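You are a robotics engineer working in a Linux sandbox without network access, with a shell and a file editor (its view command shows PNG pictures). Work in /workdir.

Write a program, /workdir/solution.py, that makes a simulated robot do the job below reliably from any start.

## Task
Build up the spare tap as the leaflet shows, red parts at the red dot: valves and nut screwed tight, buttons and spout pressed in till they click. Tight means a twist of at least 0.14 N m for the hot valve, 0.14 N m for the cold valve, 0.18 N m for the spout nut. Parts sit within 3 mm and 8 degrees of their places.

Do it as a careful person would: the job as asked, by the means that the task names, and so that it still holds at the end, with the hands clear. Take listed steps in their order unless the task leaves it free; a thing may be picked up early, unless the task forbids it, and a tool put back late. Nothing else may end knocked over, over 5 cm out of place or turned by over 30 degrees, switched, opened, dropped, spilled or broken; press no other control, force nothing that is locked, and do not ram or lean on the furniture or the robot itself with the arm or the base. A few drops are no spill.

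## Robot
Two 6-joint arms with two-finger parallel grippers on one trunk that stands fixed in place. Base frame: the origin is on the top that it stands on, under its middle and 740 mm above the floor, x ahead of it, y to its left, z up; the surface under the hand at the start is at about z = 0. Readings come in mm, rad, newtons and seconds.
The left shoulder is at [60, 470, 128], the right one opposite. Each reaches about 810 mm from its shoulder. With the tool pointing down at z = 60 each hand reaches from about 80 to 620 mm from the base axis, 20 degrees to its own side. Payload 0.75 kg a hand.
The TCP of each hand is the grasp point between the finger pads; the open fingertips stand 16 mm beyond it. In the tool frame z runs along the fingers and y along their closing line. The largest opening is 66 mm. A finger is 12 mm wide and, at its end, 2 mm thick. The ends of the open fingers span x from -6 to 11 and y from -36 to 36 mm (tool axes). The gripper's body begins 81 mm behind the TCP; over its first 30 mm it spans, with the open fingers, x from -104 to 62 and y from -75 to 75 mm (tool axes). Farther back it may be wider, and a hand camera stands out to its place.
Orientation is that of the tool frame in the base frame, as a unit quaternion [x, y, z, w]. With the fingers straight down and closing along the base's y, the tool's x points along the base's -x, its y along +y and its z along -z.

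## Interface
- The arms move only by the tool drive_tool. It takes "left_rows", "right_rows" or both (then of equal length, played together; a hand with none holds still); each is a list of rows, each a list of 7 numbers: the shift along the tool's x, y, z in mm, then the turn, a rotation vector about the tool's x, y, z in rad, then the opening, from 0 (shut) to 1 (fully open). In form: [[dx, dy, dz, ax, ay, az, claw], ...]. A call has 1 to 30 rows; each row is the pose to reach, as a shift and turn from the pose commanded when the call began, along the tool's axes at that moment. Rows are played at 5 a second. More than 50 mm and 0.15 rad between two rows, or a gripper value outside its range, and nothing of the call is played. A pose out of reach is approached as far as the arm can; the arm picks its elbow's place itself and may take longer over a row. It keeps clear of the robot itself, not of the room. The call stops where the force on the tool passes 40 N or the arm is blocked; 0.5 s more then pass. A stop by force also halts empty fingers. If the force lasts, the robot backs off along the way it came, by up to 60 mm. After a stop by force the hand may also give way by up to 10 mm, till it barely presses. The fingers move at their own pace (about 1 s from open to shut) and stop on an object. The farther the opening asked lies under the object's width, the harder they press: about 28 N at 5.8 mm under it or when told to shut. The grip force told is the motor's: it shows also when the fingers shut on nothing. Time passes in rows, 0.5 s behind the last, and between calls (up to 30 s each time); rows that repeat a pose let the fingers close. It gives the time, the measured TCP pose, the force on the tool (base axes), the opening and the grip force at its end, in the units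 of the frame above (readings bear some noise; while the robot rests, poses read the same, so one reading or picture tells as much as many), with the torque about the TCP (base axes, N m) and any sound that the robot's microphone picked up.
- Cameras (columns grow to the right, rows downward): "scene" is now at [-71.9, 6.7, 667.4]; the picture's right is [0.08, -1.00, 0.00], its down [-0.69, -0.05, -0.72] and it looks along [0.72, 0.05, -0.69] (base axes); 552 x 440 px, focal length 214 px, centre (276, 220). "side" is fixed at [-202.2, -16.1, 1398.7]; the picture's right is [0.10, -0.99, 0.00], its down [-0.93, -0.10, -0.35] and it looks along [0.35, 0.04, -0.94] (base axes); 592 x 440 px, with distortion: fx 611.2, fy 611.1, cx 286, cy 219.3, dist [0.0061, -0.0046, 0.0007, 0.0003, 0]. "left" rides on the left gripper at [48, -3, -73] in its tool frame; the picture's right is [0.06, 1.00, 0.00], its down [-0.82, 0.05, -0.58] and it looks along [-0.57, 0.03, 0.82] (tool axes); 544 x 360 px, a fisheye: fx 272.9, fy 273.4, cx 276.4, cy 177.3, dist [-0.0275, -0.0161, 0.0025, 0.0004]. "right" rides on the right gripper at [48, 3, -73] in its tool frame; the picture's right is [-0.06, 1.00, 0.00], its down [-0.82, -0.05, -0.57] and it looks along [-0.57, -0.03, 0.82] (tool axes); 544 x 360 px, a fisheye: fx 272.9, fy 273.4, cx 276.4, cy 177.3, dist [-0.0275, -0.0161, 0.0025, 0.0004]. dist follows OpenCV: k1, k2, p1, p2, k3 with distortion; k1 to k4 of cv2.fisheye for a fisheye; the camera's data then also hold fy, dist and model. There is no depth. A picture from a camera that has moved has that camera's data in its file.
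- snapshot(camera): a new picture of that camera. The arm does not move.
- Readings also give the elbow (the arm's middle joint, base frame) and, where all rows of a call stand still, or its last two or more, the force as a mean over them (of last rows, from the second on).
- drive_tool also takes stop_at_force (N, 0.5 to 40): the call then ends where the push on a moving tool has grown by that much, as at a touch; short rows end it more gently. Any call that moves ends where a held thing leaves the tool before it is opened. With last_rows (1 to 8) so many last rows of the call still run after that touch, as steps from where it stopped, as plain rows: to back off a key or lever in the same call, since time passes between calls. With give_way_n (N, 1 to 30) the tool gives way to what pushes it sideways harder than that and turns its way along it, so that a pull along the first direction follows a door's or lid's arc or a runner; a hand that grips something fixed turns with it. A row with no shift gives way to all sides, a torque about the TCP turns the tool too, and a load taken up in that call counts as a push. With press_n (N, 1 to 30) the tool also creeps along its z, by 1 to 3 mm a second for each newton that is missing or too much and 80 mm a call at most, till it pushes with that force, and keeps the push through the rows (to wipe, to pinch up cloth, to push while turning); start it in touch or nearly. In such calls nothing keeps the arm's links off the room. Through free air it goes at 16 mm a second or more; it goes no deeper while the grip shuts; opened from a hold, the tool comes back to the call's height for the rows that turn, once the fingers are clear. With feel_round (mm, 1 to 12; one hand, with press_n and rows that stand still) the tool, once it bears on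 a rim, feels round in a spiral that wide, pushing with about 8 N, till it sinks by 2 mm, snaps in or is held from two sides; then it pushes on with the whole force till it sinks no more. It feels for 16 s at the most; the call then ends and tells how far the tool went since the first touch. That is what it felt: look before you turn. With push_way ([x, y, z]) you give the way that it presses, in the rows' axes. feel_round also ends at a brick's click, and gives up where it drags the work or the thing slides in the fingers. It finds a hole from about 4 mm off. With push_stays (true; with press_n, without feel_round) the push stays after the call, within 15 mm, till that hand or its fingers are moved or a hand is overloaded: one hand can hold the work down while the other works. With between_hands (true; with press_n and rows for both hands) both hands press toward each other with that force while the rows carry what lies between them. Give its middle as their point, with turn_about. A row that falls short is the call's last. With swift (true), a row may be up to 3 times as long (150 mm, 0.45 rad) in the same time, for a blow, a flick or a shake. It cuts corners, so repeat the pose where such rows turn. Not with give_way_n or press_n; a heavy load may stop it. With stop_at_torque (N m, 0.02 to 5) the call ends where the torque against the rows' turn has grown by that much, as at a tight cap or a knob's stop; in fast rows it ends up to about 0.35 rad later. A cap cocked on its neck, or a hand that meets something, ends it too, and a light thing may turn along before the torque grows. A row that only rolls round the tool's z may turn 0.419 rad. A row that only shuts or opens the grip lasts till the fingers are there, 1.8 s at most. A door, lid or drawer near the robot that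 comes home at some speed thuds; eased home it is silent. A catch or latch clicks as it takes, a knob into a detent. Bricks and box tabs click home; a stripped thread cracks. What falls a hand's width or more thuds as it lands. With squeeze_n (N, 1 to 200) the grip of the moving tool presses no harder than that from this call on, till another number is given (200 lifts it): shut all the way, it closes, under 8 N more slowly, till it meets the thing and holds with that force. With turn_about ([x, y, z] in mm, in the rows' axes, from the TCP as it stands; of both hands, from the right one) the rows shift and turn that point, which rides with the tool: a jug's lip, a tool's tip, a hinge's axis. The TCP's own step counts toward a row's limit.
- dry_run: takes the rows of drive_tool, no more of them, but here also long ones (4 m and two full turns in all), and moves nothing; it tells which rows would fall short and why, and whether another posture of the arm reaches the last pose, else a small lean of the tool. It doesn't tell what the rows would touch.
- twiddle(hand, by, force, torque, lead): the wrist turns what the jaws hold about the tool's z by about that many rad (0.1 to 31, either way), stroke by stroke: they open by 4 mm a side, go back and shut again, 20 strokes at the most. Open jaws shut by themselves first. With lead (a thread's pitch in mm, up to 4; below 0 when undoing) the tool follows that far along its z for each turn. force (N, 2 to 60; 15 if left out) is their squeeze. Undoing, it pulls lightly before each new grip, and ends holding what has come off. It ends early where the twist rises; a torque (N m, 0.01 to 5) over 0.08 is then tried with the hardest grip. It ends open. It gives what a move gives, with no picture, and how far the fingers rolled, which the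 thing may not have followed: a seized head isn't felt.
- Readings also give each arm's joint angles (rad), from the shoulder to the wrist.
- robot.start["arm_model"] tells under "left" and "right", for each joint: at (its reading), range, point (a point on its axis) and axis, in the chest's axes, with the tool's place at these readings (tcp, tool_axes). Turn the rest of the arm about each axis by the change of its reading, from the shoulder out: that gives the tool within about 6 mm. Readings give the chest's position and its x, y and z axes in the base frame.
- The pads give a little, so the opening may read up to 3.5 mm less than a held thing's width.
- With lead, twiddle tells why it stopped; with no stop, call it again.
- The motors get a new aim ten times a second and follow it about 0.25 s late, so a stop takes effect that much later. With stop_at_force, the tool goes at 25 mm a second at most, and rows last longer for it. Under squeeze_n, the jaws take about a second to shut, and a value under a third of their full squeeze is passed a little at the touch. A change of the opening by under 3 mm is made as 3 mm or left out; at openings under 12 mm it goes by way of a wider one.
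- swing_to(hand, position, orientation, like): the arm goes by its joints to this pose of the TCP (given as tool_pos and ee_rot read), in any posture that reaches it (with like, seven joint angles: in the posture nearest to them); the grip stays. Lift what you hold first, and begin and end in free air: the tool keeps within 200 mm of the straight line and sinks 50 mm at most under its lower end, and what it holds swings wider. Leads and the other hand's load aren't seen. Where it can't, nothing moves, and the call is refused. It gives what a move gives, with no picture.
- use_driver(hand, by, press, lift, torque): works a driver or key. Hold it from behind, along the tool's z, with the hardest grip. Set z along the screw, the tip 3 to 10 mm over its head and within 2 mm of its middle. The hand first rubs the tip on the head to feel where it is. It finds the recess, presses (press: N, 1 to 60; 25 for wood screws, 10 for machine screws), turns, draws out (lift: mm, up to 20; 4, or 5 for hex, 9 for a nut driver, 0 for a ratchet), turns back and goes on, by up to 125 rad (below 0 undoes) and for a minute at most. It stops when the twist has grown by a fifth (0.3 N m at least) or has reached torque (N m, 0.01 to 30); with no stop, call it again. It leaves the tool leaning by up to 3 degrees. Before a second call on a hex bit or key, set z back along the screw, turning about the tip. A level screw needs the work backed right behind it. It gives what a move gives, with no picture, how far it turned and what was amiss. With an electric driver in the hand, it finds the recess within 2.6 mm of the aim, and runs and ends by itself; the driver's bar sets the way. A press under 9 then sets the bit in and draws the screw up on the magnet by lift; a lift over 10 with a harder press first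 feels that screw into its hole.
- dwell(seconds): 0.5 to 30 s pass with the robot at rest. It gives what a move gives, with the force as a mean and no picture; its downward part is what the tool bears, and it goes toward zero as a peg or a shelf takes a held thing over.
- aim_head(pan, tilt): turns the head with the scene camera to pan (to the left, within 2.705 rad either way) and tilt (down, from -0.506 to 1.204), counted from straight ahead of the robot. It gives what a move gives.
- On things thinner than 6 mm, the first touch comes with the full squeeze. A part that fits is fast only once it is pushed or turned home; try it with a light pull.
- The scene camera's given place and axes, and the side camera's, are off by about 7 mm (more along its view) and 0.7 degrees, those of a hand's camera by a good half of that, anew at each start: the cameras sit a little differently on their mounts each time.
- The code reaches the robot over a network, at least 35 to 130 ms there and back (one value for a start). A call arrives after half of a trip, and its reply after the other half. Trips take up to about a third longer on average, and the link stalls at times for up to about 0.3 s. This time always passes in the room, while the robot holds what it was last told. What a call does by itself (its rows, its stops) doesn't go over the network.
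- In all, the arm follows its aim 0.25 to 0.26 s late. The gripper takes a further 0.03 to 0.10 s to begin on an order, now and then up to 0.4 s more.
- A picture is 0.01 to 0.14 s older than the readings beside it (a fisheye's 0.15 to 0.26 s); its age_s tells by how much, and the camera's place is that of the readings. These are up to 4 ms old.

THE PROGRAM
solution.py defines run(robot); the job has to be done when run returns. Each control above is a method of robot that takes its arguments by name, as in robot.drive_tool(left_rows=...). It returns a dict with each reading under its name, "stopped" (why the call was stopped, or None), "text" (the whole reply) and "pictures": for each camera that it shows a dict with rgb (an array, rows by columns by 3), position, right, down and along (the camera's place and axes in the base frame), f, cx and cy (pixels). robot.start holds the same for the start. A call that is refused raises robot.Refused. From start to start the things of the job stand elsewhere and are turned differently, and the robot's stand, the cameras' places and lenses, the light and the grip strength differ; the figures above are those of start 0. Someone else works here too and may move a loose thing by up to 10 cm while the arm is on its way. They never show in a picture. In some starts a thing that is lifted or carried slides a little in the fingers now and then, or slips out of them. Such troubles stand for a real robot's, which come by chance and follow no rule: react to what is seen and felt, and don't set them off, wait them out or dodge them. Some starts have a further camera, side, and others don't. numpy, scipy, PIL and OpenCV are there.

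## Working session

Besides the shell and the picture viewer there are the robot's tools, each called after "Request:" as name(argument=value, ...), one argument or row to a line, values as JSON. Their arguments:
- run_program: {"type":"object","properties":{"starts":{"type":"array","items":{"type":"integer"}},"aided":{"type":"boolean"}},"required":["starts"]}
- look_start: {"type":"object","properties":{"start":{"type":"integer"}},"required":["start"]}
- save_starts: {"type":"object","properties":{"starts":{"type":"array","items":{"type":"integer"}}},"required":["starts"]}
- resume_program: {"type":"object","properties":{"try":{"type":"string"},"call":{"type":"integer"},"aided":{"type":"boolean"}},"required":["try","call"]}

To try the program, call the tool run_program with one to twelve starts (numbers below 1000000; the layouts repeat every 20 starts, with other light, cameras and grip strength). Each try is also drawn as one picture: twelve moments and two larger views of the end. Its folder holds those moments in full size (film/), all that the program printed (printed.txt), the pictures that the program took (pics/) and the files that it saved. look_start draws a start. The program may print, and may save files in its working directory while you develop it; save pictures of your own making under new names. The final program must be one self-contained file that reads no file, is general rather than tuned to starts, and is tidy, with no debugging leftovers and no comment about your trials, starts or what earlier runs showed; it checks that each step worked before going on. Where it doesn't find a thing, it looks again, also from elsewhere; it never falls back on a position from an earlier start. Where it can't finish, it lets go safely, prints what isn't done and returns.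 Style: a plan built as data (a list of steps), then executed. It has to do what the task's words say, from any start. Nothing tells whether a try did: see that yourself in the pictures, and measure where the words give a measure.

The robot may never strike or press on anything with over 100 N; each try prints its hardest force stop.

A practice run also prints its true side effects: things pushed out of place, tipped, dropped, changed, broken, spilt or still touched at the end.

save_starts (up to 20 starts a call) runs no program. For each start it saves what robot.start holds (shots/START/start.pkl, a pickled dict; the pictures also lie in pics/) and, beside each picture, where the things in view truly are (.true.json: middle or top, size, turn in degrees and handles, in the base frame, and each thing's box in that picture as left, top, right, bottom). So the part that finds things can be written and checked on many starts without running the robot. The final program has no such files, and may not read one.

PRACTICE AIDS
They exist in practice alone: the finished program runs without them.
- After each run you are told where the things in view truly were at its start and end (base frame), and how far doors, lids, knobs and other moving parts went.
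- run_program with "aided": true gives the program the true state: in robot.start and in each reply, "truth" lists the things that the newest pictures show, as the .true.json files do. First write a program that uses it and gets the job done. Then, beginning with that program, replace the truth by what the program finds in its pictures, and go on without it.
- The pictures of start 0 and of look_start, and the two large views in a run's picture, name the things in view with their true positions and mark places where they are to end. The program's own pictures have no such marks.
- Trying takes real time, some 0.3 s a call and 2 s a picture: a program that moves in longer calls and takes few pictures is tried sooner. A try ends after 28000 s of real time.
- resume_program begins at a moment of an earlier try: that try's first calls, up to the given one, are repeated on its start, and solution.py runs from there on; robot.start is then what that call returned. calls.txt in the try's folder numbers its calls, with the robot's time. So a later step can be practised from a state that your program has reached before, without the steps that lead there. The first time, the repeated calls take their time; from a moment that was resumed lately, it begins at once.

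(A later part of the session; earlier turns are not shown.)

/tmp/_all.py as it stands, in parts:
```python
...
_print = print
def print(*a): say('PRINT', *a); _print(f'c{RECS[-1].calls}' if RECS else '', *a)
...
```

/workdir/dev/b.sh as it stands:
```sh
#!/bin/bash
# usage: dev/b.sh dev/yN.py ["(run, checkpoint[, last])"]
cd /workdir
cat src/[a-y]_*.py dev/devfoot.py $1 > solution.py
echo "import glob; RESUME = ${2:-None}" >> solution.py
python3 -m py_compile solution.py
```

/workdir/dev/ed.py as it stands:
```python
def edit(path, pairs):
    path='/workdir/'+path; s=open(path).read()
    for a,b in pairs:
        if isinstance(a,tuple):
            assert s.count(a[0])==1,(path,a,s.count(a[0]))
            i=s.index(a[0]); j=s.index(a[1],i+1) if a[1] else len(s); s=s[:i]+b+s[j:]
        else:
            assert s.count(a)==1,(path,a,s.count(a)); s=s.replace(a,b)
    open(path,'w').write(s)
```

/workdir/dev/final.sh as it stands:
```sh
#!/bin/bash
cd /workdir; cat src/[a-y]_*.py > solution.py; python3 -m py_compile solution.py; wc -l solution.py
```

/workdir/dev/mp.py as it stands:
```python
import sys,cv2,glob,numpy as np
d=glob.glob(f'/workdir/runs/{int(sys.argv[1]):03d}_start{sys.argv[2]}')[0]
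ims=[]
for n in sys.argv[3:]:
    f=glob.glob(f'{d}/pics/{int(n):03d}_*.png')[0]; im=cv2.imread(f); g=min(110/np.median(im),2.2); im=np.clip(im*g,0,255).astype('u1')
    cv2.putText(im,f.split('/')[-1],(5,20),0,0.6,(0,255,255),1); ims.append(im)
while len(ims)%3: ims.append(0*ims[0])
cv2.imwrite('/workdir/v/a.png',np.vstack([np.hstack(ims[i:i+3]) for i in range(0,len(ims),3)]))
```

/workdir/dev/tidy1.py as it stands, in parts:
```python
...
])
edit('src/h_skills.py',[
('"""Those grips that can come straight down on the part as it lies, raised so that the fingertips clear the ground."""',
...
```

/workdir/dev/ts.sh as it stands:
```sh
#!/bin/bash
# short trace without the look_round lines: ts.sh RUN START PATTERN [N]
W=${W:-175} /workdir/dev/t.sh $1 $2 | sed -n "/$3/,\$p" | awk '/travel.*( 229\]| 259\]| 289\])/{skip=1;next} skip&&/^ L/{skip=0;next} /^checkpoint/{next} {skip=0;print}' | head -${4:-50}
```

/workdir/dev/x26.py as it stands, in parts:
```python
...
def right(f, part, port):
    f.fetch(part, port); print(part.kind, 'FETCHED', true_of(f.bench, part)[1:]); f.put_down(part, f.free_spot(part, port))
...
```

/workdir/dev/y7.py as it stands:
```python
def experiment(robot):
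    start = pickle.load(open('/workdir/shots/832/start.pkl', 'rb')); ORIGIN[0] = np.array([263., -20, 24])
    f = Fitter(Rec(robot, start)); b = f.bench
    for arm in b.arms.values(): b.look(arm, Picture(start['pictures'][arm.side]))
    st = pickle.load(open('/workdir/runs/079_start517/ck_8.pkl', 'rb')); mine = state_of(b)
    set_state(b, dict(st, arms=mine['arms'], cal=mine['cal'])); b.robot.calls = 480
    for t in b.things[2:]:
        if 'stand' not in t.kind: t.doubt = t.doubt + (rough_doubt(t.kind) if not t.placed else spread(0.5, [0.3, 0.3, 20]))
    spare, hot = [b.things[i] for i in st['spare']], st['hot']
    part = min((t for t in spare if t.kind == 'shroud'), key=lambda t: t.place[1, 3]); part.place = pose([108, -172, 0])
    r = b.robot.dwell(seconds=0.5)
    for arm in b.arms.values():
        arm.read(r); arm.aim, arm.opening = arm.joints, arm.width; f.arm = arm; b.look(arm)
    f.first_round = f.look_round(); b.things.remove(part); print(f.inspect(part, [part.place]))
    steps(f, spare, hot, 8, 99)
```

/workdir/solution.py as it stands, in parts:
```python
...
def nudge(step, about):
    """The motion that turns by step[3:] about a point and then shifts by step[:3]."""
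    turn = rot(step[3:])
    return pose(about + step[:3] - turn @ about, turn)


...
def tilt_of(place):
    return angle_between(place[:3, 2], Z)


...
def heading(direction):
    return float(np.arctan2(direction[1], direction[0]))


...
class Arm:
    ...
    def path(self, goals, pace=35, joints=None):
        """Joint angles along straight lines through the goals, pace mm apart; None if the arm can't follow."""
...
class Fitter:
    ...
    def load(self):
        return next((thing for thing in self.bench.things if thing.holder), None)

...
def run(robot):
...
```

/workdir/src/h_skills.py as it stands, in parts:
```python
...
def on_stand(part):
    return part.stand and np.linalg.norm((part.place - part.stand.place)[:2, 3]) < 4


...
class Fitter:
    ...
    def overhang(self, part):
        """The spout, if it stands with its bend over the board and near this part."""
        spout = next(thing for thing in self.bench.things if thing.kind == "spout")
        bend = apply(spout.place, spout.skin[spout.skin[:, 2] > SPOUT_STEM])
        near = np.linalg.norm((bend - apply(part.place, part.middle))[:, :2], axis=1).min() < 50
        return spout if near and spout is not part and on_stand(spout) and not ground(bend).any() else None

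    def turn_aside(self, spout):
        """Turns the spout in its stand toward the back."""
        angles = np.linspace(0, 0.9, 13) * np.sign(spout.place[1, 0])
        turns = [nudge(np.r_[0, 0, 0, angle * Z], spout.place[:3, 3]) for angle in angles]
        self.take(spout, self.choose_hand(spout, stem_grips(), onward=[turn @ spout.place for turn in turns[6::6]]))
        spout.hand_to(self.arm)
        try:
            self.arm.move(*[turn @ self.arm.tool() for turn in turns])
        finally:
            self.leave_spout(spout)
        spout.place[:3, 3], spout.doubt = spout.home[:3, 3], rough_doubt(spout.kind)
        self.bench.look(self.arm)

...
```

```bash
cd /workdir; export OMP_NUM_THREADS=1 OPENBLAS_NUM_THREADS=1; python3 - <<'EOF'
import sys; sys.path.insert(0,'dev')
from ed import edit
edit('src/h_skills.py',[
("spout is not part and on_stand(spout) and","spout is not part and tilt_of(spout.place) < 0.3 and"),
('''        angles = np.linspace(0, 0.9, 13) * np.sign(spout.place[1, 0])
        turns = [nudge(np.r_[0, 0, 0, angle * Z], spout.place[:3, 3]) for angle in angles]
''','''        foot, angles = spout.place[:3, 3], np.linspace(0, 0.9, 13) * np.sign(spout.place[1, 0])
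        turns = [nudge(np.r_[0, 0, 0, angle * Z], foot) for angle in angles]
'''),
("spout.home[:3, 3], rough_doubt","foot, rough_doubt"),
])
EOF
cd dev; for r in 087_start832 $(ls ../runs/0[67]*/ck_8.pkl | tail -14 | cut -d/ -f3 | sed -n '1p;2p;5p;6p;10p'); do R=$r timeout 100 python3 w8.py shroud "[(108,-172),(108,-183)]" | tr '\n' '|'; echo; done; cd ..; dev/final.sh; awk 'length>120{print FILENAME": "FNR}' solution.py; cp solution.py dev/final_v5.py; dev/b.sh dev/y7.py
```

```text
 [108.0, -172.0] ok TURN take39/l17s take55/l17 palm9 spout fing8 spout gr13 4s| [108.0, -183.0] ok TURN take39/l17s take168/l17 palm7 valve fing2 spout stand gr24 3s|
 [108.0, -172.0] ok TURN take39/l17s take46/l17 palm9 spout fing10 spout gr13 4s| [108.0, -183.0] ok TURN take39/l17s take159/l17 palm6 valve fing1 spout stand gr26 3s|
 [108.0, -172.0] ok TURN take39/l17s take55/l17 palm8 spout fing11 spout gr13 5s| [108.0, -183.0] ok TURN take39/l17s take165/l17 palm6 valve fing2 spout stand gr27 3s|
 [108.0, -172.0] ok TURN take38/l17s take38/l17 palm10 spout fing10 spout gr13 4s| [108.0, -183.0] ok TURN take38/l17s take136/l17 palm9 spout fing13 spout gr13 3s|
 [108.0, -172.0] ok TURN take39/l18s take54/l17 palm9 spout fing10 spout gr13 4s| [108.0, -183.0] ok TURN take39/l18s take174/l17 palm6 valve fing2 spout stand gr26 3s|
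 [108.0, -172.0] ok TURN take41/l17s take47/l17 palm9 spout fing10 spout gr13 4s| [108.0, -183.0] ok TURN take41/l17s take157/l17 palm7 valve fing3 spout stand gr26 3s|
2334 solution.py
```

Request:
resume_program(
  try="085_start832",
  call=480,
)

```text
start 832: the program ran to its end; ended at 1387 s after 300 calls; force stops 0; side effects: none; picture: runs/088_start832/film.png
truly, at the start (base frame, mm): valve jumper middle [173.0, 140.0, 42.0], turned -90.0 degrees; fibre washer middle [173.0, 80.0, 35.0], turned -90.0 degrees; valve shroud middle [318.0, 145.0, 41.0], turned -90.0 degrees; cross head middle [288.0, 240.0, 33.0], turned -110.0 degrees; valve jumper middle [173.0, -180.0, 42.0], turned -90.0 degrees; fibre washer middle [173.0, -120.0, 35.0], turned -90.0 degrees; valve shroud middle [318.0, -185.0, 41.0], turned -90.0 degrees; cross head middle [288.0, -280.0, 33.0], turned -70.0 degrees; spout seal middle [173.0, 15.0, 36.0], turned -90.0 degrees; hot valve middle [248.0, 155.0, 60.0], turned -90.0 degrees; index button middle [203.0, 225.0, 30.0], turned -90.0 degrees; cold valve middle [248.0, -195.0, 60.0], turned -90.0 degrees; index button middle [203.0, -265.0, 30.0], turned -90.0 degrees; spout nut middle [173.0, -55.0, 33.0], turned -90.0 degrees; swan neck spout middle [375.0, -205.0, 117.0], turned -180.0 degrees; mixer body middle [300.0, -20.0, 56.0], turned -90.0 degrees
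truly, at the end (base frame, mm): valve shroud middle [274.0, 55.0, 99.0], turned -75.0 degrees; cross head middle [273.0, 55.0, 125.0], turned -90.0 degrees; valve shroud middle [272.0, -94.0, 99.0], turned 163.0 degrees; cross head middle [273.0, -94.0, 125.0], turned -90.0 degrees; hot valve middle [273.0, 55.0, 106.0], turned -100.0 degrees; index button middle [273.0, 55.0, 141.0], turned -74.0 degrees; cold valve middle [273.0, -95.0, 106.0], turned -101.0 degrees; index button middle [273.0, -95.0, 141.0], turned -104.0 degrees; spout nut middle [273.0, -20.0, 84.0], turned 129.0 degrees; swan neck spout middle [217.0, -18.0, 153.0], turned -91.0 degrees; mixer leaflet middle [516.0, 242.0, 133.0], turned -90.0 degrees; mixer body middle [300.0, -20.0, 56.0], turned -90.0 degrees; mixer board middle [263.0, -20.0, 30.0], turned -90.0 degrees
c509 True
c780 done 82 looks
c780 wall 1088 cpu 49
```

```bash
cd /workdir; dev/final.sh; cmp solution.py dev/final_v5.py && echo "clean v5"; export OMP_NUM_THREADS=1 OPENBLAS_NUM_THREADS=1; W=125 dev/ts.sh 88 832 "STEP 8" 22; cd dev; python3 - <<'EOF'
from lib import *
import lib
for n in range(14,24):
    r=pickle.load(open(f'/workdir/runs/088_start832/L{n:03d}.pkl','rb'))
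    s={t[0]:t for t in r['after']['things']}['spout']; lib._print(n,s[2][:3,3],np.degrees(s[2][:2,2]),round(np.degrees(heading(s[2][:3,0]))),round(s[5],2))
log=pickle.load(open('/workdir/runs/088_start832/log.pkl','rb'))
lib._print([round(np.linalg.norm(l[2]['right_ft_force'])) for l in log[29:55] if 'right_ft_force' in l[2]])
EOF
```

```text
2334 solution.py
clean v5
STEP 8 shroud over the cold valve
 choose_hand inf left
 choose_hand 39 right lean20 spare20 own0
 travel r c510 to[112.1 -284.4 108.4] yaw92 miss[-1.7 -2 -4.4] elbow1.94
 L15 r c511 m0.23 | shroud m0.25/49 at[108.2 -171.9 0.1] tilt[0 -0] yaw0
 L16 r c513 m0.23 | shroud m0.23/36 at[108.3 -171.8 0.1] tilt[0 -0] yaw0
 trim None c514 miss[-0.2 -0.8 -0.8]
 jaws 0 -> 15.8 grip 31.2
 L17 r c520 m0.26 | shroud m0.00/0 at[108.3 -171.8 0.1] tilt[0 -0] yaw0
 choose_hand 47 right lean17 spare20 own0
 choose_hand inf left
 travel r c521 to[106.9 -166.8 64.6] yaw105 miss[0.4 -0.4 -2.5] elbow1.53
 L18 r c522 m0.28 | shroud m0.34/175 at[108.5 -171.7 0.1] tilt[0 -0] yaw0
 L19 r c524 m0.32 | shroud m0.34/221 at[108.5 -171.7 0.1] tilt[-0 -0.1] yaw0
 trim None c524 miss[-0.4 0.9 -0.6]
 jaws 0 -> 36.6 grip 30.8
 L20 r c527 m0.29 | shroud m0.32/208 at[108 -171.8 0.1] tilt[-0.1 -0.3] yaw0
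 L21 r c529 m0.24 | shroud m0.31/209 at[106.5 -173.1 27.1] tilt[0.4 -0.4] yaw-0 hand[-6.3 -0.3 32.6]
 travel r c531 to[14.1 -75.4 164.5] yaw0 miss[1.5 0.6 -1.3] elbow1.21
 L22 r c532 m0.23 | shroud m0.31/209 at[8.1 -76.3 132.9] tilt[-0 0] yaw-105 hand[-6.4 -0.4 32.5]
 L23 r c534 m0.24 | shroud m0.32/209 at[9.6 -76.2 89.4] tilt[0.1 0.1] yaw-105 hand[-6.4 -0.4 32.5]
 peck c535 step[0.2 1 -11.4] -> [10.4 -75 78.4] F[1 0 0.7]
14 [ 112.4 -244.8    0.9] [-0.9  2.8] -88 0.28
15 [ 111.9 -251.6    0.9] [-0.8  4.9] -89 0.26
16 [ 112.  -249.9    1. ] [-0.9  4.1] -90 0.24
17 [ 109.2 -246.4    0.9] [3.1 3.1] -141 0.23
18 [ 109.2 -246.4    0.9] [3.1 3.1] -141 0.0
19 [ 109.2 -246.4    0.9] [3.1 3.1] -141 0.0
20 [ 109.2 -246.4    0.9] [3.1 3.1] -141 0.0
21 [ 109.2 -246.4    0.9] [3.1 3.1] -141 0.0
22 [ 109.2 -246.4    0.9] [3.1 3.1] -141 0.0
23 [ 109.2 -246.4    0.9] [3.1 3.1] -141 0.0
[1, 3, 3, 0, 1, 1, 2, 3, 2, 1, 1, 2, 2, 6, 1, 2, 1]
```

Request:
run_program(
  starts=[901,902,906,908,910,912,914,917],
)

```text
start 901: the program ran to its end; ended at 1143 s after 683 calls; force stops 0; side effects: none; picture: runs/089_start901/film.png
truly, at the start (base frame, mm): valve jumper middle [223.0, 140.0, 42.0], turned -90.0 degrees; fibre washer middle [223.0, 80.0, 35.0], turned -90.0 degrees; valve shroud middle [368.0, 145.0, 41.0], turned -90.0 degrees; cross head middle [338.0, 240.0, 33.0], turned -110.0 degrees; valve jumper middle [223.0, -180.0, 42.0], turned -90.0 degrees; fibre washer middle [223.0, -120.0, 35.0], turned -90.0 degrees; valve shroud middle [368.0, -185.0, 41.0], turned -90.0 degrees; cross head middle [338.0, -280.0, 33.0], turned -70.0 degrees; spout seal middle [223.0, 15.0, 36.0], turned -90.0 degrees; hot valve middle [298.0, 155.0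, 60.0], turned -90.0 degrees; index button middle [253.0, 225.0, 30.0], turned -90.0 degrees; cold valve middle [298.0, -195.0, 60.0], turned -90.0 degrees; index button middle [253.0, -265.0, 30.0], turned -90.0 degrees; spout nut middle [223.0, -55.0, 33.0], turned -90.0 degrees; swan neck spout middle [425.0, -205.0, 117.0], turned 180.0 degrees; mixer body middle [350.0, -20.0, 56.0], turned -90.0 degrees
truly, at the end (base frame, mm): valve jumper middle [324.0, 54.0, 78.0], turned -90.0 degrees; fibre washer middle [323.0, 54.0, 81.0], turned -76.0 degrees; valve shroud middle [323.0, 55.0, 99.0], turned -121.0 degrees; cross head middle [323.0, 55.0, 125.0], turned -90.0 degrees; valve jumper middle [323.0, -96.0, 78.0], turned -106.0 degrees; fibre washer middle [322.0, -95.0, 81.0], turned -105.0 degrees; valve shroud middle [323.0, -96.0, 99.0], turned -120.0 degrees; cross head middle [323.0, -96.0, 125.0], turned 0.0 degrees; spout seal middle [323.0, -21.0, 88.0], turned -108.0 degrees; hot valve middle [323.0, 55.0, 106.0], turned -99.0 degrees; index button middle [323.0, 55.0, 141.0], turned -76.0 degrees; cold valve middle [323.0, -95.0, 106.0], turned -77.0 degrees; index button middle [323.0, -95.0, 141.0], turned -61.0 degrees; spout nut middle [323.0, -20.0, 84.0], turned -158.0 degrees; swan neck spout middle [267.0, -21.0, 153.0], turned -89.0 degrees; mixer body middle [350.0, -21.0, 56.0], turned -90.0 degrees
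The tap is built.

start 902: the program ran to its end; ended at 1128 s after 605 calls; force stops 0; side effects: none; picture: runs/089_start902/film.png
truly, at the start (base frame, mm): valve jumper middle [223.0, 140.0, 42.0], turned -90.0 degrees; fibre washer middle [223.0, 80.0, 35.0], turned -90.0 degrees; valve shroud middle [368.0, 145.0, 41.0], turned -90.0 degrees; cross head middle [338.0, 240.0, 33.0], turned -110.0 degrees; valve jumper middle [223.0, -180.0, 42.0], turned -90.0 degrees; fibre washer middle [223.0, -120.0, 35.0], turned -90.0 degrees; valve shroud middle [368.0, -185.0, 41.0], turned -90.0 degrees; cross head middle [338.0, -280.0, 33.0], turned -70.0 degrees; spout seal middle [223.0, 15.0, 36.0], turned -90.0 degrees; hot valve middle [298.0, 155.0, 60.0], turned -90.0 degrees; index button middle [253.0, 225.0, 30.0], turned -90.0 degrees; cold valve middle [298.0, -195.0, 60.0], turned -90.0 degrees; index button middle [253.0, -265.0, 30.0], turned -90.0 degrees; spout nut middle [223.0, -55.0, 33.0], turned -90.0 degrees; swan neck spout middle [425.0, -205.0, 117.0], turned -180.0 degrees; mixer body middle [350.0, -20.0, 56.0], turned -90.0 degrees
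truly, at the end (base frame, mm): valve jumper middle [322.0, 55.0, 78.0], turned -75.0 degrees; fibre washer middle [322.0, 55.0, 81.0], turned -75.0 degrees; valve shroud middle [323.0, 54.0, 99.0], turned -105.0 degrees; cross head middle [323.0, 55.0, 125.0], turned -89.0 degrees; valve jumper middle [323.0, -96.0, 78.0], turned -105.0 degrees; fibre washer middle [322.0, -95.0, 81.0], turned -106.0 degrees; valve shroud middle [322.0, -95.0, 99.0], turned 120.0 degrees; cross head middle [323.0, -95.0, 125.0], turned 0.0 degrees; spout seal middle [323.0, -21.0, 88.0], turned -105.0 degrees; hot valve middle [322.0, 55.0, 106.0], turned -105.0 degrees; index button middle [322.0, 55.0, 141.0], turned -79.0 degrees; cold valve middle [323.0, -95.0, 106.0], turned -74.0 degrees; index button middle [323.0, -95.0, 141.0], turned -76.0 degrees; spout nut middle [323.0, -20.0, 84.0], turned -114.0 degrees; swan neck spout middle [266.0, -20.0, 153.0], turned -90.0 degrees; mixer body middle [349.0, -20.0, 56.0], turned -90.0 degrees
The tap is built.

start 906: the program ran to its end; ended at 1008 s after 594 calls; force stops 0; side effects: none; picture: runs/089_start906/film.png
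truly, at the start (base frame, mm): valve jumper middle [223.0, 140.0, 42.0], turned -90.0 degrees; fibre washer middle [223.0, 80.0, 35.0], turned -90.0 degrees; valve shroud middle [368.0, 145.0, 41.0], turned -90.0 degrees; cross head middle [338.0, 240.0, 33.0], turned -110.0 degrees; valve jumper middle [223.0, -180.0, 42.0], turned -90.0 degrees; fibre washer middle [223.0, -120.0, 35.0], turned -90.0 degrees; valve shroud middle [368.0, -185.0, 41.0], turned -90.0 degrees; cross head middle [338.0, -280.0, 33.0], turned -70.0 degrees; spout seal middle [223.0, 15.0, 36.0], turned -90.0 degrees; hot valve middle [298.0, 155.0, 60.0], turned -90.0 degrees; index button middle [253.0, 225.0, 30.0], turned -90.0 degrees; cold valve middle [298.0, -195.0, 60.0], turned -90.0 degrees; index button middle [253.0, -265.0, 30.0], turned -90.0 degrees; spout nut middle [223.0, -55.0, 33.0], turned -90.0 degrees; swan neck spout middle [425.0, -205.0, 117.0], turned -180.0 degrees; mixer body middle [350.0, -20.0, 56.0], turned -90.0 degrees
truly, at the end (base frame, mm): valve jumper middle [324.0, 55.0, 78.0], turned -90.0 degrees; fibre washer middle [324.0, 54.0, 81.0], turned -76.0 degrees; valve shroud middle [324.0, 53.0, 99.0], turned -48.0 degrees; cross head middle [323.0, 55.0, 125.0], turned -89.0 degrees; valve jumper middle [323.0, -95.0, 78.0], turned -92.0 degrees; fibre washer middle [322.0, -95.0, 81.0], turned -105.0 degrees; valve shroud middle [323.0, -96.0, 99.0], turned -136.0 degrees; cross head middle [322.0, -96.0, 125.0], turned 0.0 degrees; spout seal middle [323.0, -20.0, 88.0], turned -105.0 degrees; hot valve middle [323.0, 55.0, 106.0], turned -101.0 degrees; index button middle [323.0, 55.0, 141.0], turned -75.0 degrees; cold valve middle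 [322.0, -95.0, 106.0], turned -75.0 degrees; index button middle [322.0, -95.0, 141.0], turned -104.0 degrees; spout nut middle [323.0, -20.0, 84.0], turned -174.0 degrees; swan neck spout middle [267.0, -22.0, 153.0], turned -89.0 degrees; mixer body middle [349.0, -21.0, 56.0], turned -90.0 degrees
The tap is built.

start 908: the program ran to its end; ended at 1252 s after 698 calls; force stops 0; side effects: none; picture: runs/089_start908/film.png
truly, at the start (base frame, mm): valve jumper middle [223.0, 90.0, 42.0], turned -90.0 degrees; fibre washer middle [223.0, 30.0, 35.0], turned -90.0 degrees; valve shroud middle [368.0, 95.0, 41.0], turned -90.0 degrees; cross head middle [338.0, 190.0, 33.0], turned -110.0 degrees; valve jumper middle [223.0, -230.0, 42.0], turned -90.0 degrees; fibre washer middle [223.0, -170.0, 35.0], turned -90.0 degrees; valve shroud middle [368.0, -235.0, 41.0], turned -90.0 degrees; cross head middle [338.0, -330.0, 33.0], turned -70.0 degrees; spout seal middle [223.0, -35.0, 36.0], turned -90.0 degrees; hot valve middle [298.0, 105.0, 60.0], turned -90.0 degrees; index button middle [253.0, 175.0, 30.0], turned -90.0 degrees; cold valve middle [298.0, -245.0, 60.0], turned -90.0 degrees; index button middle [253.0, -315.0, 30.0], turned -90.0 degrees; spout nut middle [223.0, -105.0, 33.0], turned -90.0 degrees; swan neck spout middle [425.0, -255.0, 117.0], turned -180.0 degrees; mixer body middle [350.0, -70.0, 56.0], turned -90.0 degrees
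truly, at the end (base frame, mm): valve jumper middle [323.0, 4.0, 78.0], turned -75.0 degrees; fibre washer middle [323.0, 5.0, 81.0], turned -96.0 degrees; valve shroud middle [322.0, 5.0, 99.0], turned -120.0 degrees; cross head middle [323.0, 5.0, 125.0], turned -89.0 degrees; valve jumper middle [323.0, -145.0, 78.0], turned -105.0 degrees; fibre washer middle [323.0, -146.0, 81.0], turned -106.0 degrees; valve shroud middle [323.0, -146.0, 99.0], turned -146.0 degrees; cross head middle [322.0, -146.0, 125.0], turned -180.0 degrees; spout seal middle [322.0, -70.0, 88.0], turned -106.0 degrees; hot valve middle [322.0, 5.0, 106.0], turned -105.0 degrees; index button middle [322.0, 5.0, 141.0], turned -74.0 degrees; cold valve middle [323.0, -145.0, 106.0], turned -75.0 degrees; index button middle [323.0, -145.0, 141.0], turned -75.0 degrees; spout nut middle [323.0, -70.0, 84.0], turned -180.0 degrees; swan neck spout middle [266.0, -71.0, 153.0], turned -89.0 degrees; mixer body middle [349.0, -70.0, 56.0], turned -90.0 degrees
cross head onto the cold valve: the head isn't where it was
The tap is built.

start 910: the program ran to its end; ended at 1184 s after 671 calls; force stops 0; side effects: none; picture: runs/089_start910/film.png
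truly, at the start (base frame, mm): valve jumper middle [273.0, 140.0, 42.0], turned -90.0 degrees; fibre washer middle [273.0, 80.0, 35.0], turned -90.0 degrees; valve shroud middle [418.0, 145.0, 41.0], turned -90.0 degrees; cross head middle [388.0, 240.0, 33.0], turned -110.0 degrees; valve jumper middle [273.0, -180.0, 42.0], turned -90.0 degrees; fibre washer middle [273.0, -120.0, 35.0], turned -90.0 degrees; valve shroud middle [418.0, -185.0, 41.0], turned -90.0 degrees; cross head middle [388.0, -280.0, 33.0], turned -70.0 degrees; spout seal middle [273.0, 15.0, 36.0], turned -90.0 degrees; hot valve middle [348.0, 155.0, 60.0], turned -90.0 degrees; index button middle [303.0, 225.0, 30.0], turned -90.0 degrees; cold valve middle [348.0, -195.0, 60.0], turned -90.0 degrees; index button middle [303.0, -265.0, 30.0], turned -90.0 degrees; spout nut middle [273.0, -55.0, 33.0], turned -90.0 degrees; swan neck spout middle [475.0, -205.0, 117.0], turned 180.0 degrees; mixer body middle [400.0, -20.0, 56.0], turned -90.0 degrees
truly, at the end (base frame, mm): valve jumper middle [374.0, 54.0, 78.0], turned -90.0 degrees; fibre washer middle [373.0, 54.0, 81.0], turned -75.0 degrees; valve shroud middle [373.0, 55.0, 99.0], turned -135.0 degrees; cross head middle [373.0, 54.0, 125.0], turned -89.0 degrees; valve jumper middle [372.0, -96.0, 78.0], turned -90.0 degrees; fibre washer middle [372.0, -96.0, 81.0], turned -120.0 degrees; valve shroud middle [372.0, -95.0, 99.0], turned 46.0 degrees; cross head middle [372.0, -96.0, 125.0], turned 0.0 degrees; spout seal middle [373.0, -21.0, 88.0], turned -106.0 degrees; hot valve middle [373.0, 54.0, 106.0], turned -102.0 degrees; index button middle [373.0, 54.0, 141.0], turned -74.0 degrees; cold valve middle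 [372.0, -96.0, 106.0], turned -75.0 degrees; index button middle [372.0, -96.0, 141.0], turned -43.0 degrees; spout nut middle [373.0, -21.0, 84.0], turned -164.0 degrees; swan neck spout middle [317.0, -20.0, 153.0], turned -90.0 degrees; mixer body middle [399.0, -21.0, 56.0], turned -90.0 degrees
The tap is built.

start 912: the program ran to its end; ended at 1089 s after 624 calls; force stops 0; side effects: none; picture: runs/089_start912/film.png
truly, at the start (base frame, mm): valve jumper middle [173.0, 140.0, 42.0], turned -90.0 degrees; fibre washer middle [173.0, 80.0, 35.0], turned -90.0 degrees; valve shroud middle [318.0, 145.0, 41.0], turned -90.0 degrees; cross head middle [288.0, 240.0, 33.0], turned -110.0 degrees; valve jumper middle [173.0, -180.0, 42.0], turned -90.0 degrees; fibre washer middle [173.0, -120.0, 35.0], turned -90.0 degrees; valve shroud middle [318.0, -185.0, 41.0], turned -90.0 degrees; cross head middle [288.0, -280.0, 33.0], turned -70.0 degrees; spout seal middle [173.0, 15.0, 36.0], turned -90.0 degrees; hot valve middle [248.0, 155.0, 60.0], turned -90.0 degrees; index button middle [203.0, 225.0, 30.0], turned -90.0 degrees; cold valve middle [248.0, -195.0, 60.0], turned -90.0 degrees; index button middle [203.0, -265.0, 30.0], turned -90.0 degrees; spout nut middle [173.0, -55.0, 33.0], turned -90.0 degrees; swan neck spout middle [375.0, -205.0, 117.0], turned 180.0 degrees; mixer body middle [300.0, -20.0, 56.0], turned -90.0 degrees
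truly, at the end (base frame, mm): valve jumper middle [273.0, 54.0, 78.0], turned -75.0 degrees; fibre washer middle [273.0, 54.0, 81.0], turned -61.0 degrees; valve shroud middle [273.0, 55.0, 99.0], turned -120.0 degrees; cross head middle [272.0, 55.0, 125.0], turned -89.0 degrees; valve jumper middle [273.0, -95.0, 78.0], turned -90.0 degrees; fibre washer middle [272.0, -95.0, 81.0], turned -105.0 degrees; valve shroud middle [273.0, -97.0, 99.0], turned -120.0 degrees; cross head middle [272.0, -96.0, 125.0], turned 0.0 degrees; spout seal middle [273.0, -20.0, 88.0], turned -106.0 degrees; hot valve middle [273.0, 55.0, 106.0], turned -105.0 degrees; index button middle [273.0, 55.0, 141.0], turned -117.0 degrees; cold valve middle [273.0, -95.0, 106.0], turned -104.0 degrees; index button middle [273.0, -95.0, 141.0], turned -77.0 degrees; spout nut middle [273.0, -20.0, 84.0], turned -125.0 degrees; swan neck spout middle [217.0, -21.0, 153.0], turned -89.0 degrees; mixer leaflet middle [516.0, 242.0, 133.0], turned -90.0 degrees
The tap is built.

start 914: the program ran to its end; ended at 1687 s after 878 calls; force stops 0; side effects: none; picture: runs/089_start914/film.png
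truly, at the start (base frame, mm): valve jumper middle [273.0, 190.0, 42.0], turned -90.0 degrees; fibre washer middle [273.0, 130.0, 35.0], turned -90.0 degrees; valve shroud middle [418.0, 195.0, 41.0], turned -90.0 degrees; cross head middle [388.0, 290.0, 33.0], turned -110.0 degrees; valve jumper middle [273.0, -130.0, 42.0], turned -90.0 degrees; fibre washer middle [273.0, -70.0, 35.0], turned -90.0 degrees; valve shroud middle [418.0, -135.0, 41.0], turned -90.0 degrees; cross head middle [388.0, -230.0, 33.0], turned -70.0 degrees; spout seal middle [273.0, 65.0, 36.0], turned -90.0 degrees; hot valve middle [348.0, 205.0, 60.0], turned -90.0 degrees; index button middle [303.0, 275.0, 30.0], turned -90.0 degrees; cold valve middle [348.0, -145.0, 60.0], turned -90.0 degrees; index button middle [303.0, -215.0, 30.0], turned -90.0 degrees; spout nut middle [273.0, -5.0, 33.0], turned -90.0 degrees; swan neck spout middle [475.0, -155.0, 117.0], turned 180.0 degrees; mixer body middle [400.0, 30.0, 56.0], turned -90.0 degrees
truly, at the end (base frame, mm): valve jumper middle [374.0, 105.0, 78.0], turned -61.0 degrees; fibre washer middle [373.0, 106.0, 81.0], turned -76.0 degrees; valve shroud middle [373.0, 106.0, 99.0], turned -121.0 degrees; cross head middle [373.0, 106.0, 125.0], turned -89.0 degrees; fibre washer middle [372.0, -45.0, 81.0], turned -107.0 degrees; valve shroud middle [373.0, -44.0, 99.0], turned -60.0 degrees; cross head middle [372.0, -45.0, 125.0], turned 0.0 degrees; spout seal middle [373.0, 31.0, 88.0], turned -76.0 degrees; hot valve middle [374.0, 105.0, 106.0], turned -105.0 degrees; index button middle [374.0, 105.0, 141.0], turned -75.0 degrees; cold valve middle [373.0, -45.0, 106.0], turned -75.0 degrees; index button middle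 [373.0, -45.0, 141.0], turned -75.0 degrees; spout nut middle [373.0, 30.0, 84.0], turned -1.0 degrees; swan neck spout middle [317.0, 31.0, 153.0], turned -91.0 degrees; mixer body middle [400.0, 30.0, 56.0], turned -90.0 degrees; mixer board middle [363.0, 30.0, 30.0], turned -90.0 degrees
hot valve screwed tight: the left arm stopped: stopped in row 9 (left hand): the held thing left the tool; the commanded pose is now the measured one
spout nut screwed tight: the nut isn't where it was
spout nut screwed tight: the left arm stopped: stopped in row 13 (left hand): the held thing left the tool; the commanded pose is now the measured one
The tap is built.

start 917: the program ran to its end; ended at 1156 s after 663 calls; force stops 0; side effects: none; picture: runs/089_start917/film.png
truly, at the start (base frame, mm): valve jumper middle [223.0, 140.0, 42.0], turned -90.0 degrees; fibre washer middle [223.0, 80.0, 35.0], turned -90.0 degrees; valve shroud middle [368.0, 145.0, 41.0], turned -90.0 degrees; cross head middle [338.0, 240.0, 33.0], turned -110.0 degrees; valve jumper middle [223.0, -180.0, 42.0], turned -90.0 degrees; fibre washer middle [223.0, -120.0, 35.0], turned -90.0 degrees; valve shroud middle [368.0, -185.0, 41.0], turned -90.0 degrees; cross head middle [338.0, -280.0, 33.0], turned -70.0 degrees; spout seal middle [223.0, 15.0, 36.0], turned -90.0 degrees; hot valve middle [298.0, 155.0, 60.0], turned -90.0 degrees; index button middle [253.0, 225.0, 30.0], turned -90.0 degrees; cold valve middle [298.0, -195.0, 60.0], turned -90.0 degrees; index button middle [253.0, -265.0, 30.0], turned -90.0 degrees; spout nut middle [223.0, -55.0, 33.0], turned -90.0 degrees; swan neck spout middle [425.0, -205.0, 117.0], turned -180.0 degrees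; mixer body middle [350.0, -20.0, 56.0], turned -90.0 degrees
truly, at the end (base frame, mm): valve jumper middle [323.0, 55.0, 78.0], turned -90.0 degrees; fibre washer middle [323.0, 54.0, 81.0], turned -76.0 degrees; valve shroud middle [322.0, 55.0, 99.0], turned -105.0 degrees; cross head middle [322.0, 55.0, 125.0], turned -90.0 degrees; valve jumper middle [323.0, -95.0, 78.0], turned -105.0 degrees; fibre washer middle [322.0, -95.0, 81.0], turned -105.0 degrees; valve shroud middle [322.0, -96.0, 99.0], turned 121.0 degrees; cross head middle [322.0, -96.0, 125.0], turned 0.0 degrees; spout seal middle [323.0, -20.0, 88.0], turned -106.0 degrees; hot valve middle [323.0, 55.0, 106.0], turned -104.0 degrees; index button middle [323.0, 55.0, 141.0], turned -76.0 degrees; cold valve middle [323.0, -95.0, 106.0], turned -69.0 degrees; index button middle [323.0, -95.0, 141.0], turned -89.0 degrees; spout nut middle [323.0, -20.0, 84.0], turned -137.0 degrees; swan neck spout middle [267.0, -21.0, 153.0], turned -89.0 degrees; mixer body middle [349.0, -20.0, 56.0], turned -90.0 degrees
The tap is built.
```

```bash
cd /workdir; cmp solution.py dev/final_v5.py && cmp solution.py runs/089_start914/solution.py && echo "clean v5"; sed -n 1,24p solution.py; grep -nE "open\(|pickle|truth|glob|start ?[0-9]|trial|debug|TODO" solution.py; grep -c "print(" solution.py; python3 - <<'EOF'
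import glob,json,numpy as np,subprocess
ns=[]
for f in sorted(glob.glob('runs/089_start914/pics/*right.json')):
    d=json.load(open(f)); p=np.array(d['position'])-[363,30,24]
    if np.linalg.norm(p[:2]-[10,-75])<70 and p[2]<230: ns.append(f.split('/')[-1][:3])
print(ns[:10]); subprocess.run(['python3','dev/mp.py','89','914',*ns[1:7]])
EOF
```

```text
clean v5
"""Builds up the spare tap as its leaflet shows.

The steps are listed in PLAN at the end of the file. The head's camera finds the board; the hands'
cameras find the parts by fitting their shapes to the edges in the pictures. Each such picture also
tells where the hand truly is, since the soft joints' readings don't. One hand works at a time while
the other rests. Each step ends with a check by sight, feel or sound; after a setback the hand backs
off, the part is searched for if need be, and the step is tried again.
"""

from collections import namedtuple
from itertools import product

import cv2
import numpy as np
from scipy.linalg import block_diag
from scipy.ndimage import gaussian_filter, gaussian_filter1d, map_coordinates
from scipy.spatial import ConvexHull, cKDTree
from scipy.spatial.transform import Rotation

# ---------------------------------------------------------------------------
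# Poses: 4 x 4 matrices, in mm
# ---------------------------------------------------------------------------

X, Y, Z = np.eye(3)
4
['083', '086', '090', '093', '096', '110', '112', '114', '119', '122']
```

View /workdir/v/a.png

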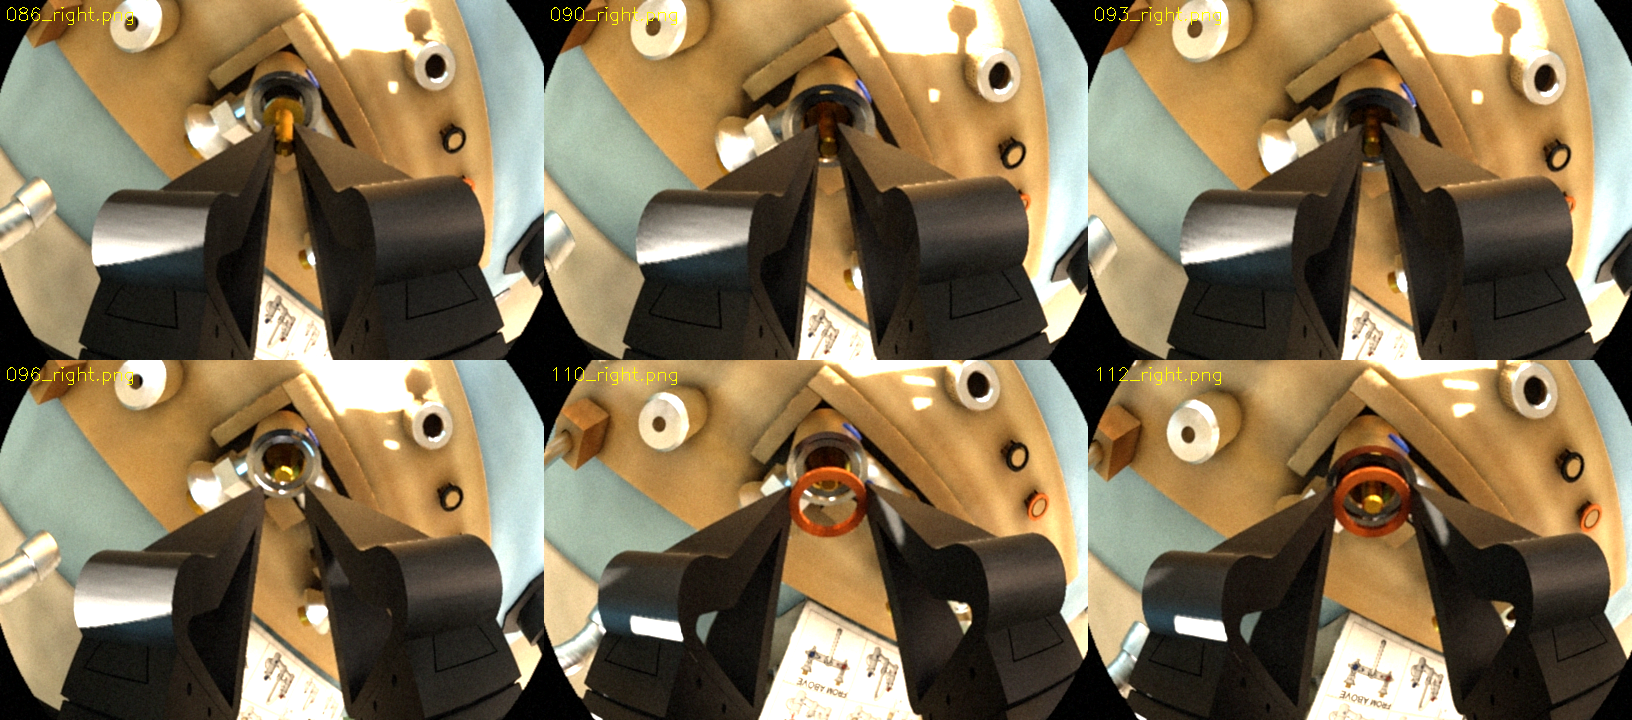

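Request:
run_program(
  starts=[919,925,931,933],
)

```text
start 919: the program ran to its end; ended at 1109 s after 633 calls; force stops 0; side effects: none; picture: runs/090_start919/film.png
truly, at the start (base frame, mm): valve jumper middle [223.0, 140.0, 42.0], turned -90.0 degrees; fibre washer middle [223.0, 80.0, 35.0], turned -90.0 degrees; valve shroud middle [368.0, 145.0, 41.0], turned -90.0 degrees; cross head middle [338.0, 240.0, 33.0], turned -110.0 degrees; valve jumper middle [223.0, -180.0, 42.0], turned -90.0 degrees; fibre washer middle [223.0, -120.0, 35.0], turned -90.0 degrees; valve shroud middle [368.0, -185.0, 41.0], turned -90.0 degrees; cross head middle [338.0, -280.0, 33.0], turned -70.0 degrees; spout seal middle [223.0, 15.0, 36.0], turned -90.0 degrees; hot valve middle [298.0, 155.0, 60.0], turned -90.0 degrees; index button middle [253.0, 225.0, 30.0], turned -90.0 degrees; cold valve middle [298.0, -195.0, 60.0], turned -90.0 degrees; index button middle [253.0, -265.0, 30.0], turned -90.0 degrees; spout nut middle [223.0, -55.0, 33.0], turned -90.0 degrees; swan neck spout middle [425.0, -205.0, 117.0], turned 180.0 degrees; mixer body middle [350.0, -20.0, 56.0], turned -90.0 degrees
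truly, at the end (base frame, mm): valve jumper middle [324.0, 55.0, 78.0], turned -90.0 degrees; fibre washer middle [324.0, 54.0, 81.0], turned -89.0 degrees; valve shroud middle [324.0, 54.0, 99.0], turned -120.0 degrees; cross head middle [323.0, 55.0, 125.0], turned -89.0 degrees; valve jumper middle [323.0, -96.0, 78.0], turned -106.0 degrees; fibre washer middle [322.0, -96.0, 81.0], turned -105.0 degrees; valve shroud middle [323.0, -97.0, 99.0], turned -150.0 degrees; cross head middle [322.0, -96.0, 125.0], turned -1.0 degrees; spout seal middle [324.0, -21.0, 88.0], turned -106.0 degrees; hot valve middle [324.0, 54.0, 106.0], turned -76.0 degrees; index button middle [324.0, 54.0, 141.0], turned -105.0 degrees; cold valve middle [323.0, -96.0, 106.0], turned -75.0 degrees; index button middle [323.0, -96.0, 141.0], turned -76.0 degrees; spout nut middle [323.0, -21.0, 84.0], turned -166.0 degrees; swan neck spout middle [267.0, -20.0, 153.0], turned -91.0 degrees; mixer body middle [350.0, -21.0, 56.0], turned -90.0 degrees
The tap is built.

start 925: the program ran to its end; ended at 1123 s after 620 calls; force stops 0; side effects: none; picture: runs/090_start925/film.png
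truly, at the start (base frame, mm): valve jumper middle [173.0, 140.0, 42.0], turned -90.0 degrees; fibre washer middle [173.0, 80.0, 35.0], turned -90.0 degrees; valve shroud middle [318.0, 145.0, 41.0], turned -90.0 degrees; cross head middle [288.0, 240.0, 33.0], turned -110.0 degrees; valve jumper middle [173.0, -180.0, 42.0], turned -90.0 degrees; fibre washer middle [173.0, -120.0, 35.0], turned -90.0 degrees; valve shroud middle [318.0, -185.0, 41.0], turned -90.0 degrees; cross head middle [288.0, -280.0, 33.0], turned -70.0 degrees; spout seal middle [173.0, 15.0, 36.0], turned -90.0 degrees; hot valve middle [248.0, 155.0, 60.0], turned -90.0 degrees; index button middle [203.0, 225.0, 30.0], turned -90.0 degrees; cold valve middle [248.0, -195.0, 60.0], turned -90.0 degrees; index button middle [203.0, -265.0, 30.0], turned -90.0 degrees; spout nut middle [173.0, -55.0, 33.0], turned -90.0 degrees; swan neck spout middle [375.0, -205.0, 117.0], turned 180.0 degrees; mixer body middle [300.0, -20.0, 56.0], turned -90.0 degrees
truly, at the end (base frame, mm): valve jumper middle [273.0, 54.0, 78.0], turned -75.0 degrees; fibre washer middle [273.0, 55.0, 81.0], turned -55.0 degrees; valve shroud middle [273.0, 55.0, 99.0], turned -106.0 degrees; cross head middle [273.0, 55.0, 125.0], turned -89.0 degrees; valve jumper middle [273.0, -95.0, 78.0], turned -105.0 degrees; fibre washer middle [272.0, -95.0, 81.0], turned -105.0 degrees; valve shroud middle [272.0, -96.0, 99.0], turned -120.0 degrees; cross head middle [272.0, -96.0, 125.0], turned 0.0 degrees; spout seal middle [273.0, -20.0, 88.0], turned -105.0 degrees; hot valve middle [273.0, 55.0, 106.0], turned -105.0 degrees; index button middle [273.0, 55.0, 141.0], turned -118.0 degrees; cold valve middle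 [273.0, -95.0, 106.0], turned -75.0 degrees; index button middle [273.0, -95.0, 141.0], turned -105.0 degrees; spout nut middle [273.0, -20.0, 84.0], turned 178.0 degrees; swan neck spout middle [217.0, -20.0, 153.0], turned -91.0 degrees; mixer leaflet middle [531.0, 225.0, 133.0], turned -90.0 degrees
spout nut screwed tight: the nut isn't where it was
The tap is built.

start 931: the program ran to its end; ended at 1313 s after 759 calls; force stops 0; side effects: none; picture: runs/090_start931/film.png
truly, at the start (base frame, mm): valve jumper middle [273.0, 190.0, 42.0], turned -90.0 degrees; fibre washer middle [273.0, 130.0, 35.0], turned -90.0 degrees; valve shroud middle [418.0, 195.0, 41.0], turned -90.0 degrees; cross head middle [388.0, 290.0, 33.0], turned -110.0 degrees; valve jumper middle [273.0, -130.0, 42.0], turned -90.0 degrees; fibre washer middle [273.0, -70.0, 35.0], turned -90.0 degrees; valve shroud middle [418.0, -135.0, 41.0], turned -90.0 degrees; cross head middle [388.0, -230.0, 33.0], turned -70.0 degrees; spout seal middle [273.0, 65.0, 36.0], turned -90.0 degrees; hot valve middle [348.0, 205.0, 60.0], turned -90.0 degrees; index button middle [303.0, 275.0, 30.0], turned -90.0 degrees; cold valve middle [348.0, -145.0, 60.0], turned -90.0 degrees; index button middle [303.0, -215.0, 30.0], turned -90.0 degrees; spout nut middle [273.0, -5.0, 33.0], turned -90.0 degrees; swan neck spout middle [475.0, -155.0, 117.0], turned 180.0 degrees; mixer body middle [400.0, 30.0, 56.0], turned -90.0 degrees
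truly, at the end (base frame, mm): valve jumper middle [375.0, 106.0, 78.0], turned -75.0 degrees; fibre washer middle [373.0, 106.0, 81.0], turned -76.0 degrees; valve shroud middle [373.0, 106.0, 99.0], turned -120.0 degrees; cross head middle [373.0, 106.0, 125.0], turned -89.0 degrees; valve jumper middle [373.0, -44.0, 78.0], turned -106.0 degrees; valve shroud middle [374.0, -44.0, 99.0], turned -60.0 degrees; cross head middle [372.0, -45.0, 125.0], turned 0.0 degrees; spout seal middle [373.0, 31.0, 88.0], turned -61.0 degrees; hot valve middle [374.0, 106.0, 106.0], turned -106.0 degrees; index button middle [374.0, 106.0, 141.0], turned -89.0 degrees; cold valve middle [372.0, -44.0, 106.0], turned -75.0 degrees; index button middle [372.0, -44.0, 141.0], turned -91.0 degrees; spout nut middle [373.0, 31.0, 84.0], turned 172.0 degrees; swan neck spout middle [317.0, 33.0, 153.0], turned -92.0 degrees; mixer body middle [400.0, 30.0, 56.0], turned -90.0 degrees; mixer board middle [363.0, 30.0, 30.0], turned -90.0 degrees
spout nut screwed tight: the left arm stopped: stopped in row 10 (left hand): the held thing left the tool; the commanded pose is now the measured one
spout nut screwed tight: the left arm stopped: stopped in row 10 (left hand): the held thing left the tool; the commanded pose is now the measured one
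The tap is built.

start 933: the program ran to its end; ended at 1187 s after 688 calls; force stops 0; side effects: none; picture: runs/090_start933/film.png
truly, at the start (base frame, mm): valve jumper middle [223.0, 140.0, 42.0], turned -90.0 degrees; fibre washer middle [223.0, 80.0, 35.0], turned -90.0 degrees; valve shroud middle [368.0, 145.0, 41.0], turned -90.0 degrees; cross head middle [338.0, 240.0, 33.0], turned -110.0 degrees; valve jumper middle [223.0, -180.0, 42.0], turned -90.0 degrees; fibre washer middle [223.0, -120.0, 35.0], turned -90.0 degrees; valve shroud middle [368.0, -185.0, 41.0], turned -90.0 degrees; cross head middle [338.0, -280.0, 33.0], turned -70.0 degrees; spout seal middle [223.0, 15.0, 36.0], turned -90.0 degrees; hot valve middle [298.0, 155.0, 60.0], turned -90.0 degrees; index button middle [253.0, 225.0, 30.0], turned -90.0 degrees; cold valve middle [298.0, -195.0, 60.0], turned -90.0 degrees; index button middle [253.0, -265.0, 30.0], turned -90.0 degrees; spout nut middle [223.0, -55.0, 33.0], turned -90.0 degrees; swan neck spout middle [425.0, -205.0, 117.0], turned 180.0 degrees; mixer body middle [350.0, -20.0, 56.0], turned -90.0 degrees
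truly, at the end (base frame, mm): valve jumper middle [323.0, 54.0, 78.0], turned -92.0 degrees; fibre washer middle [323.0, 54.0, 81.0], turned -75.0 degrees; valve shroud middle [322.0, 55.0, 99.0], turned -82.0 degrees; cross head middle [324.0, 54.0, 125.0], turned -90.0 degrees; valve jumper middle [323.0, -95.0, 78.0], turned -91.0 degrees; fibre washer middle [322.0, -95.0, 81.0], turned -105.0 degrees; valve shroud middle [322.0, -96.0, 99.0], turned -104.0 degrees; cross head middle [322.0, -96.0, 125.0], turned 0.0 degrees; spout seal middle [323.0, -20.0, 88.0], turned -106.0 degrees; hot valve middle [323.0, 55.0, 106.0], turned -75.0 degrees; index button middle [323.0, 55.0, 141.0], turned -104.0 degrees; cold valve middle [323.0, -95.0, 106.0], turned -67.0 degrees; index button middle [323.0, -95.0, 141.0], turned -91.0 degrees; spout nut middle [323.0, -20.0, 84.0], turned -167.0 degrees; swan neck spout middle [267.0, -21.0, 153.0], turned -89.0 degrees; mixer body middle [349.0, -20.0, 56.0], turned -90.0 degrees
shroud over the hot valve: the shroud isn't where it was
The tap is built.
```

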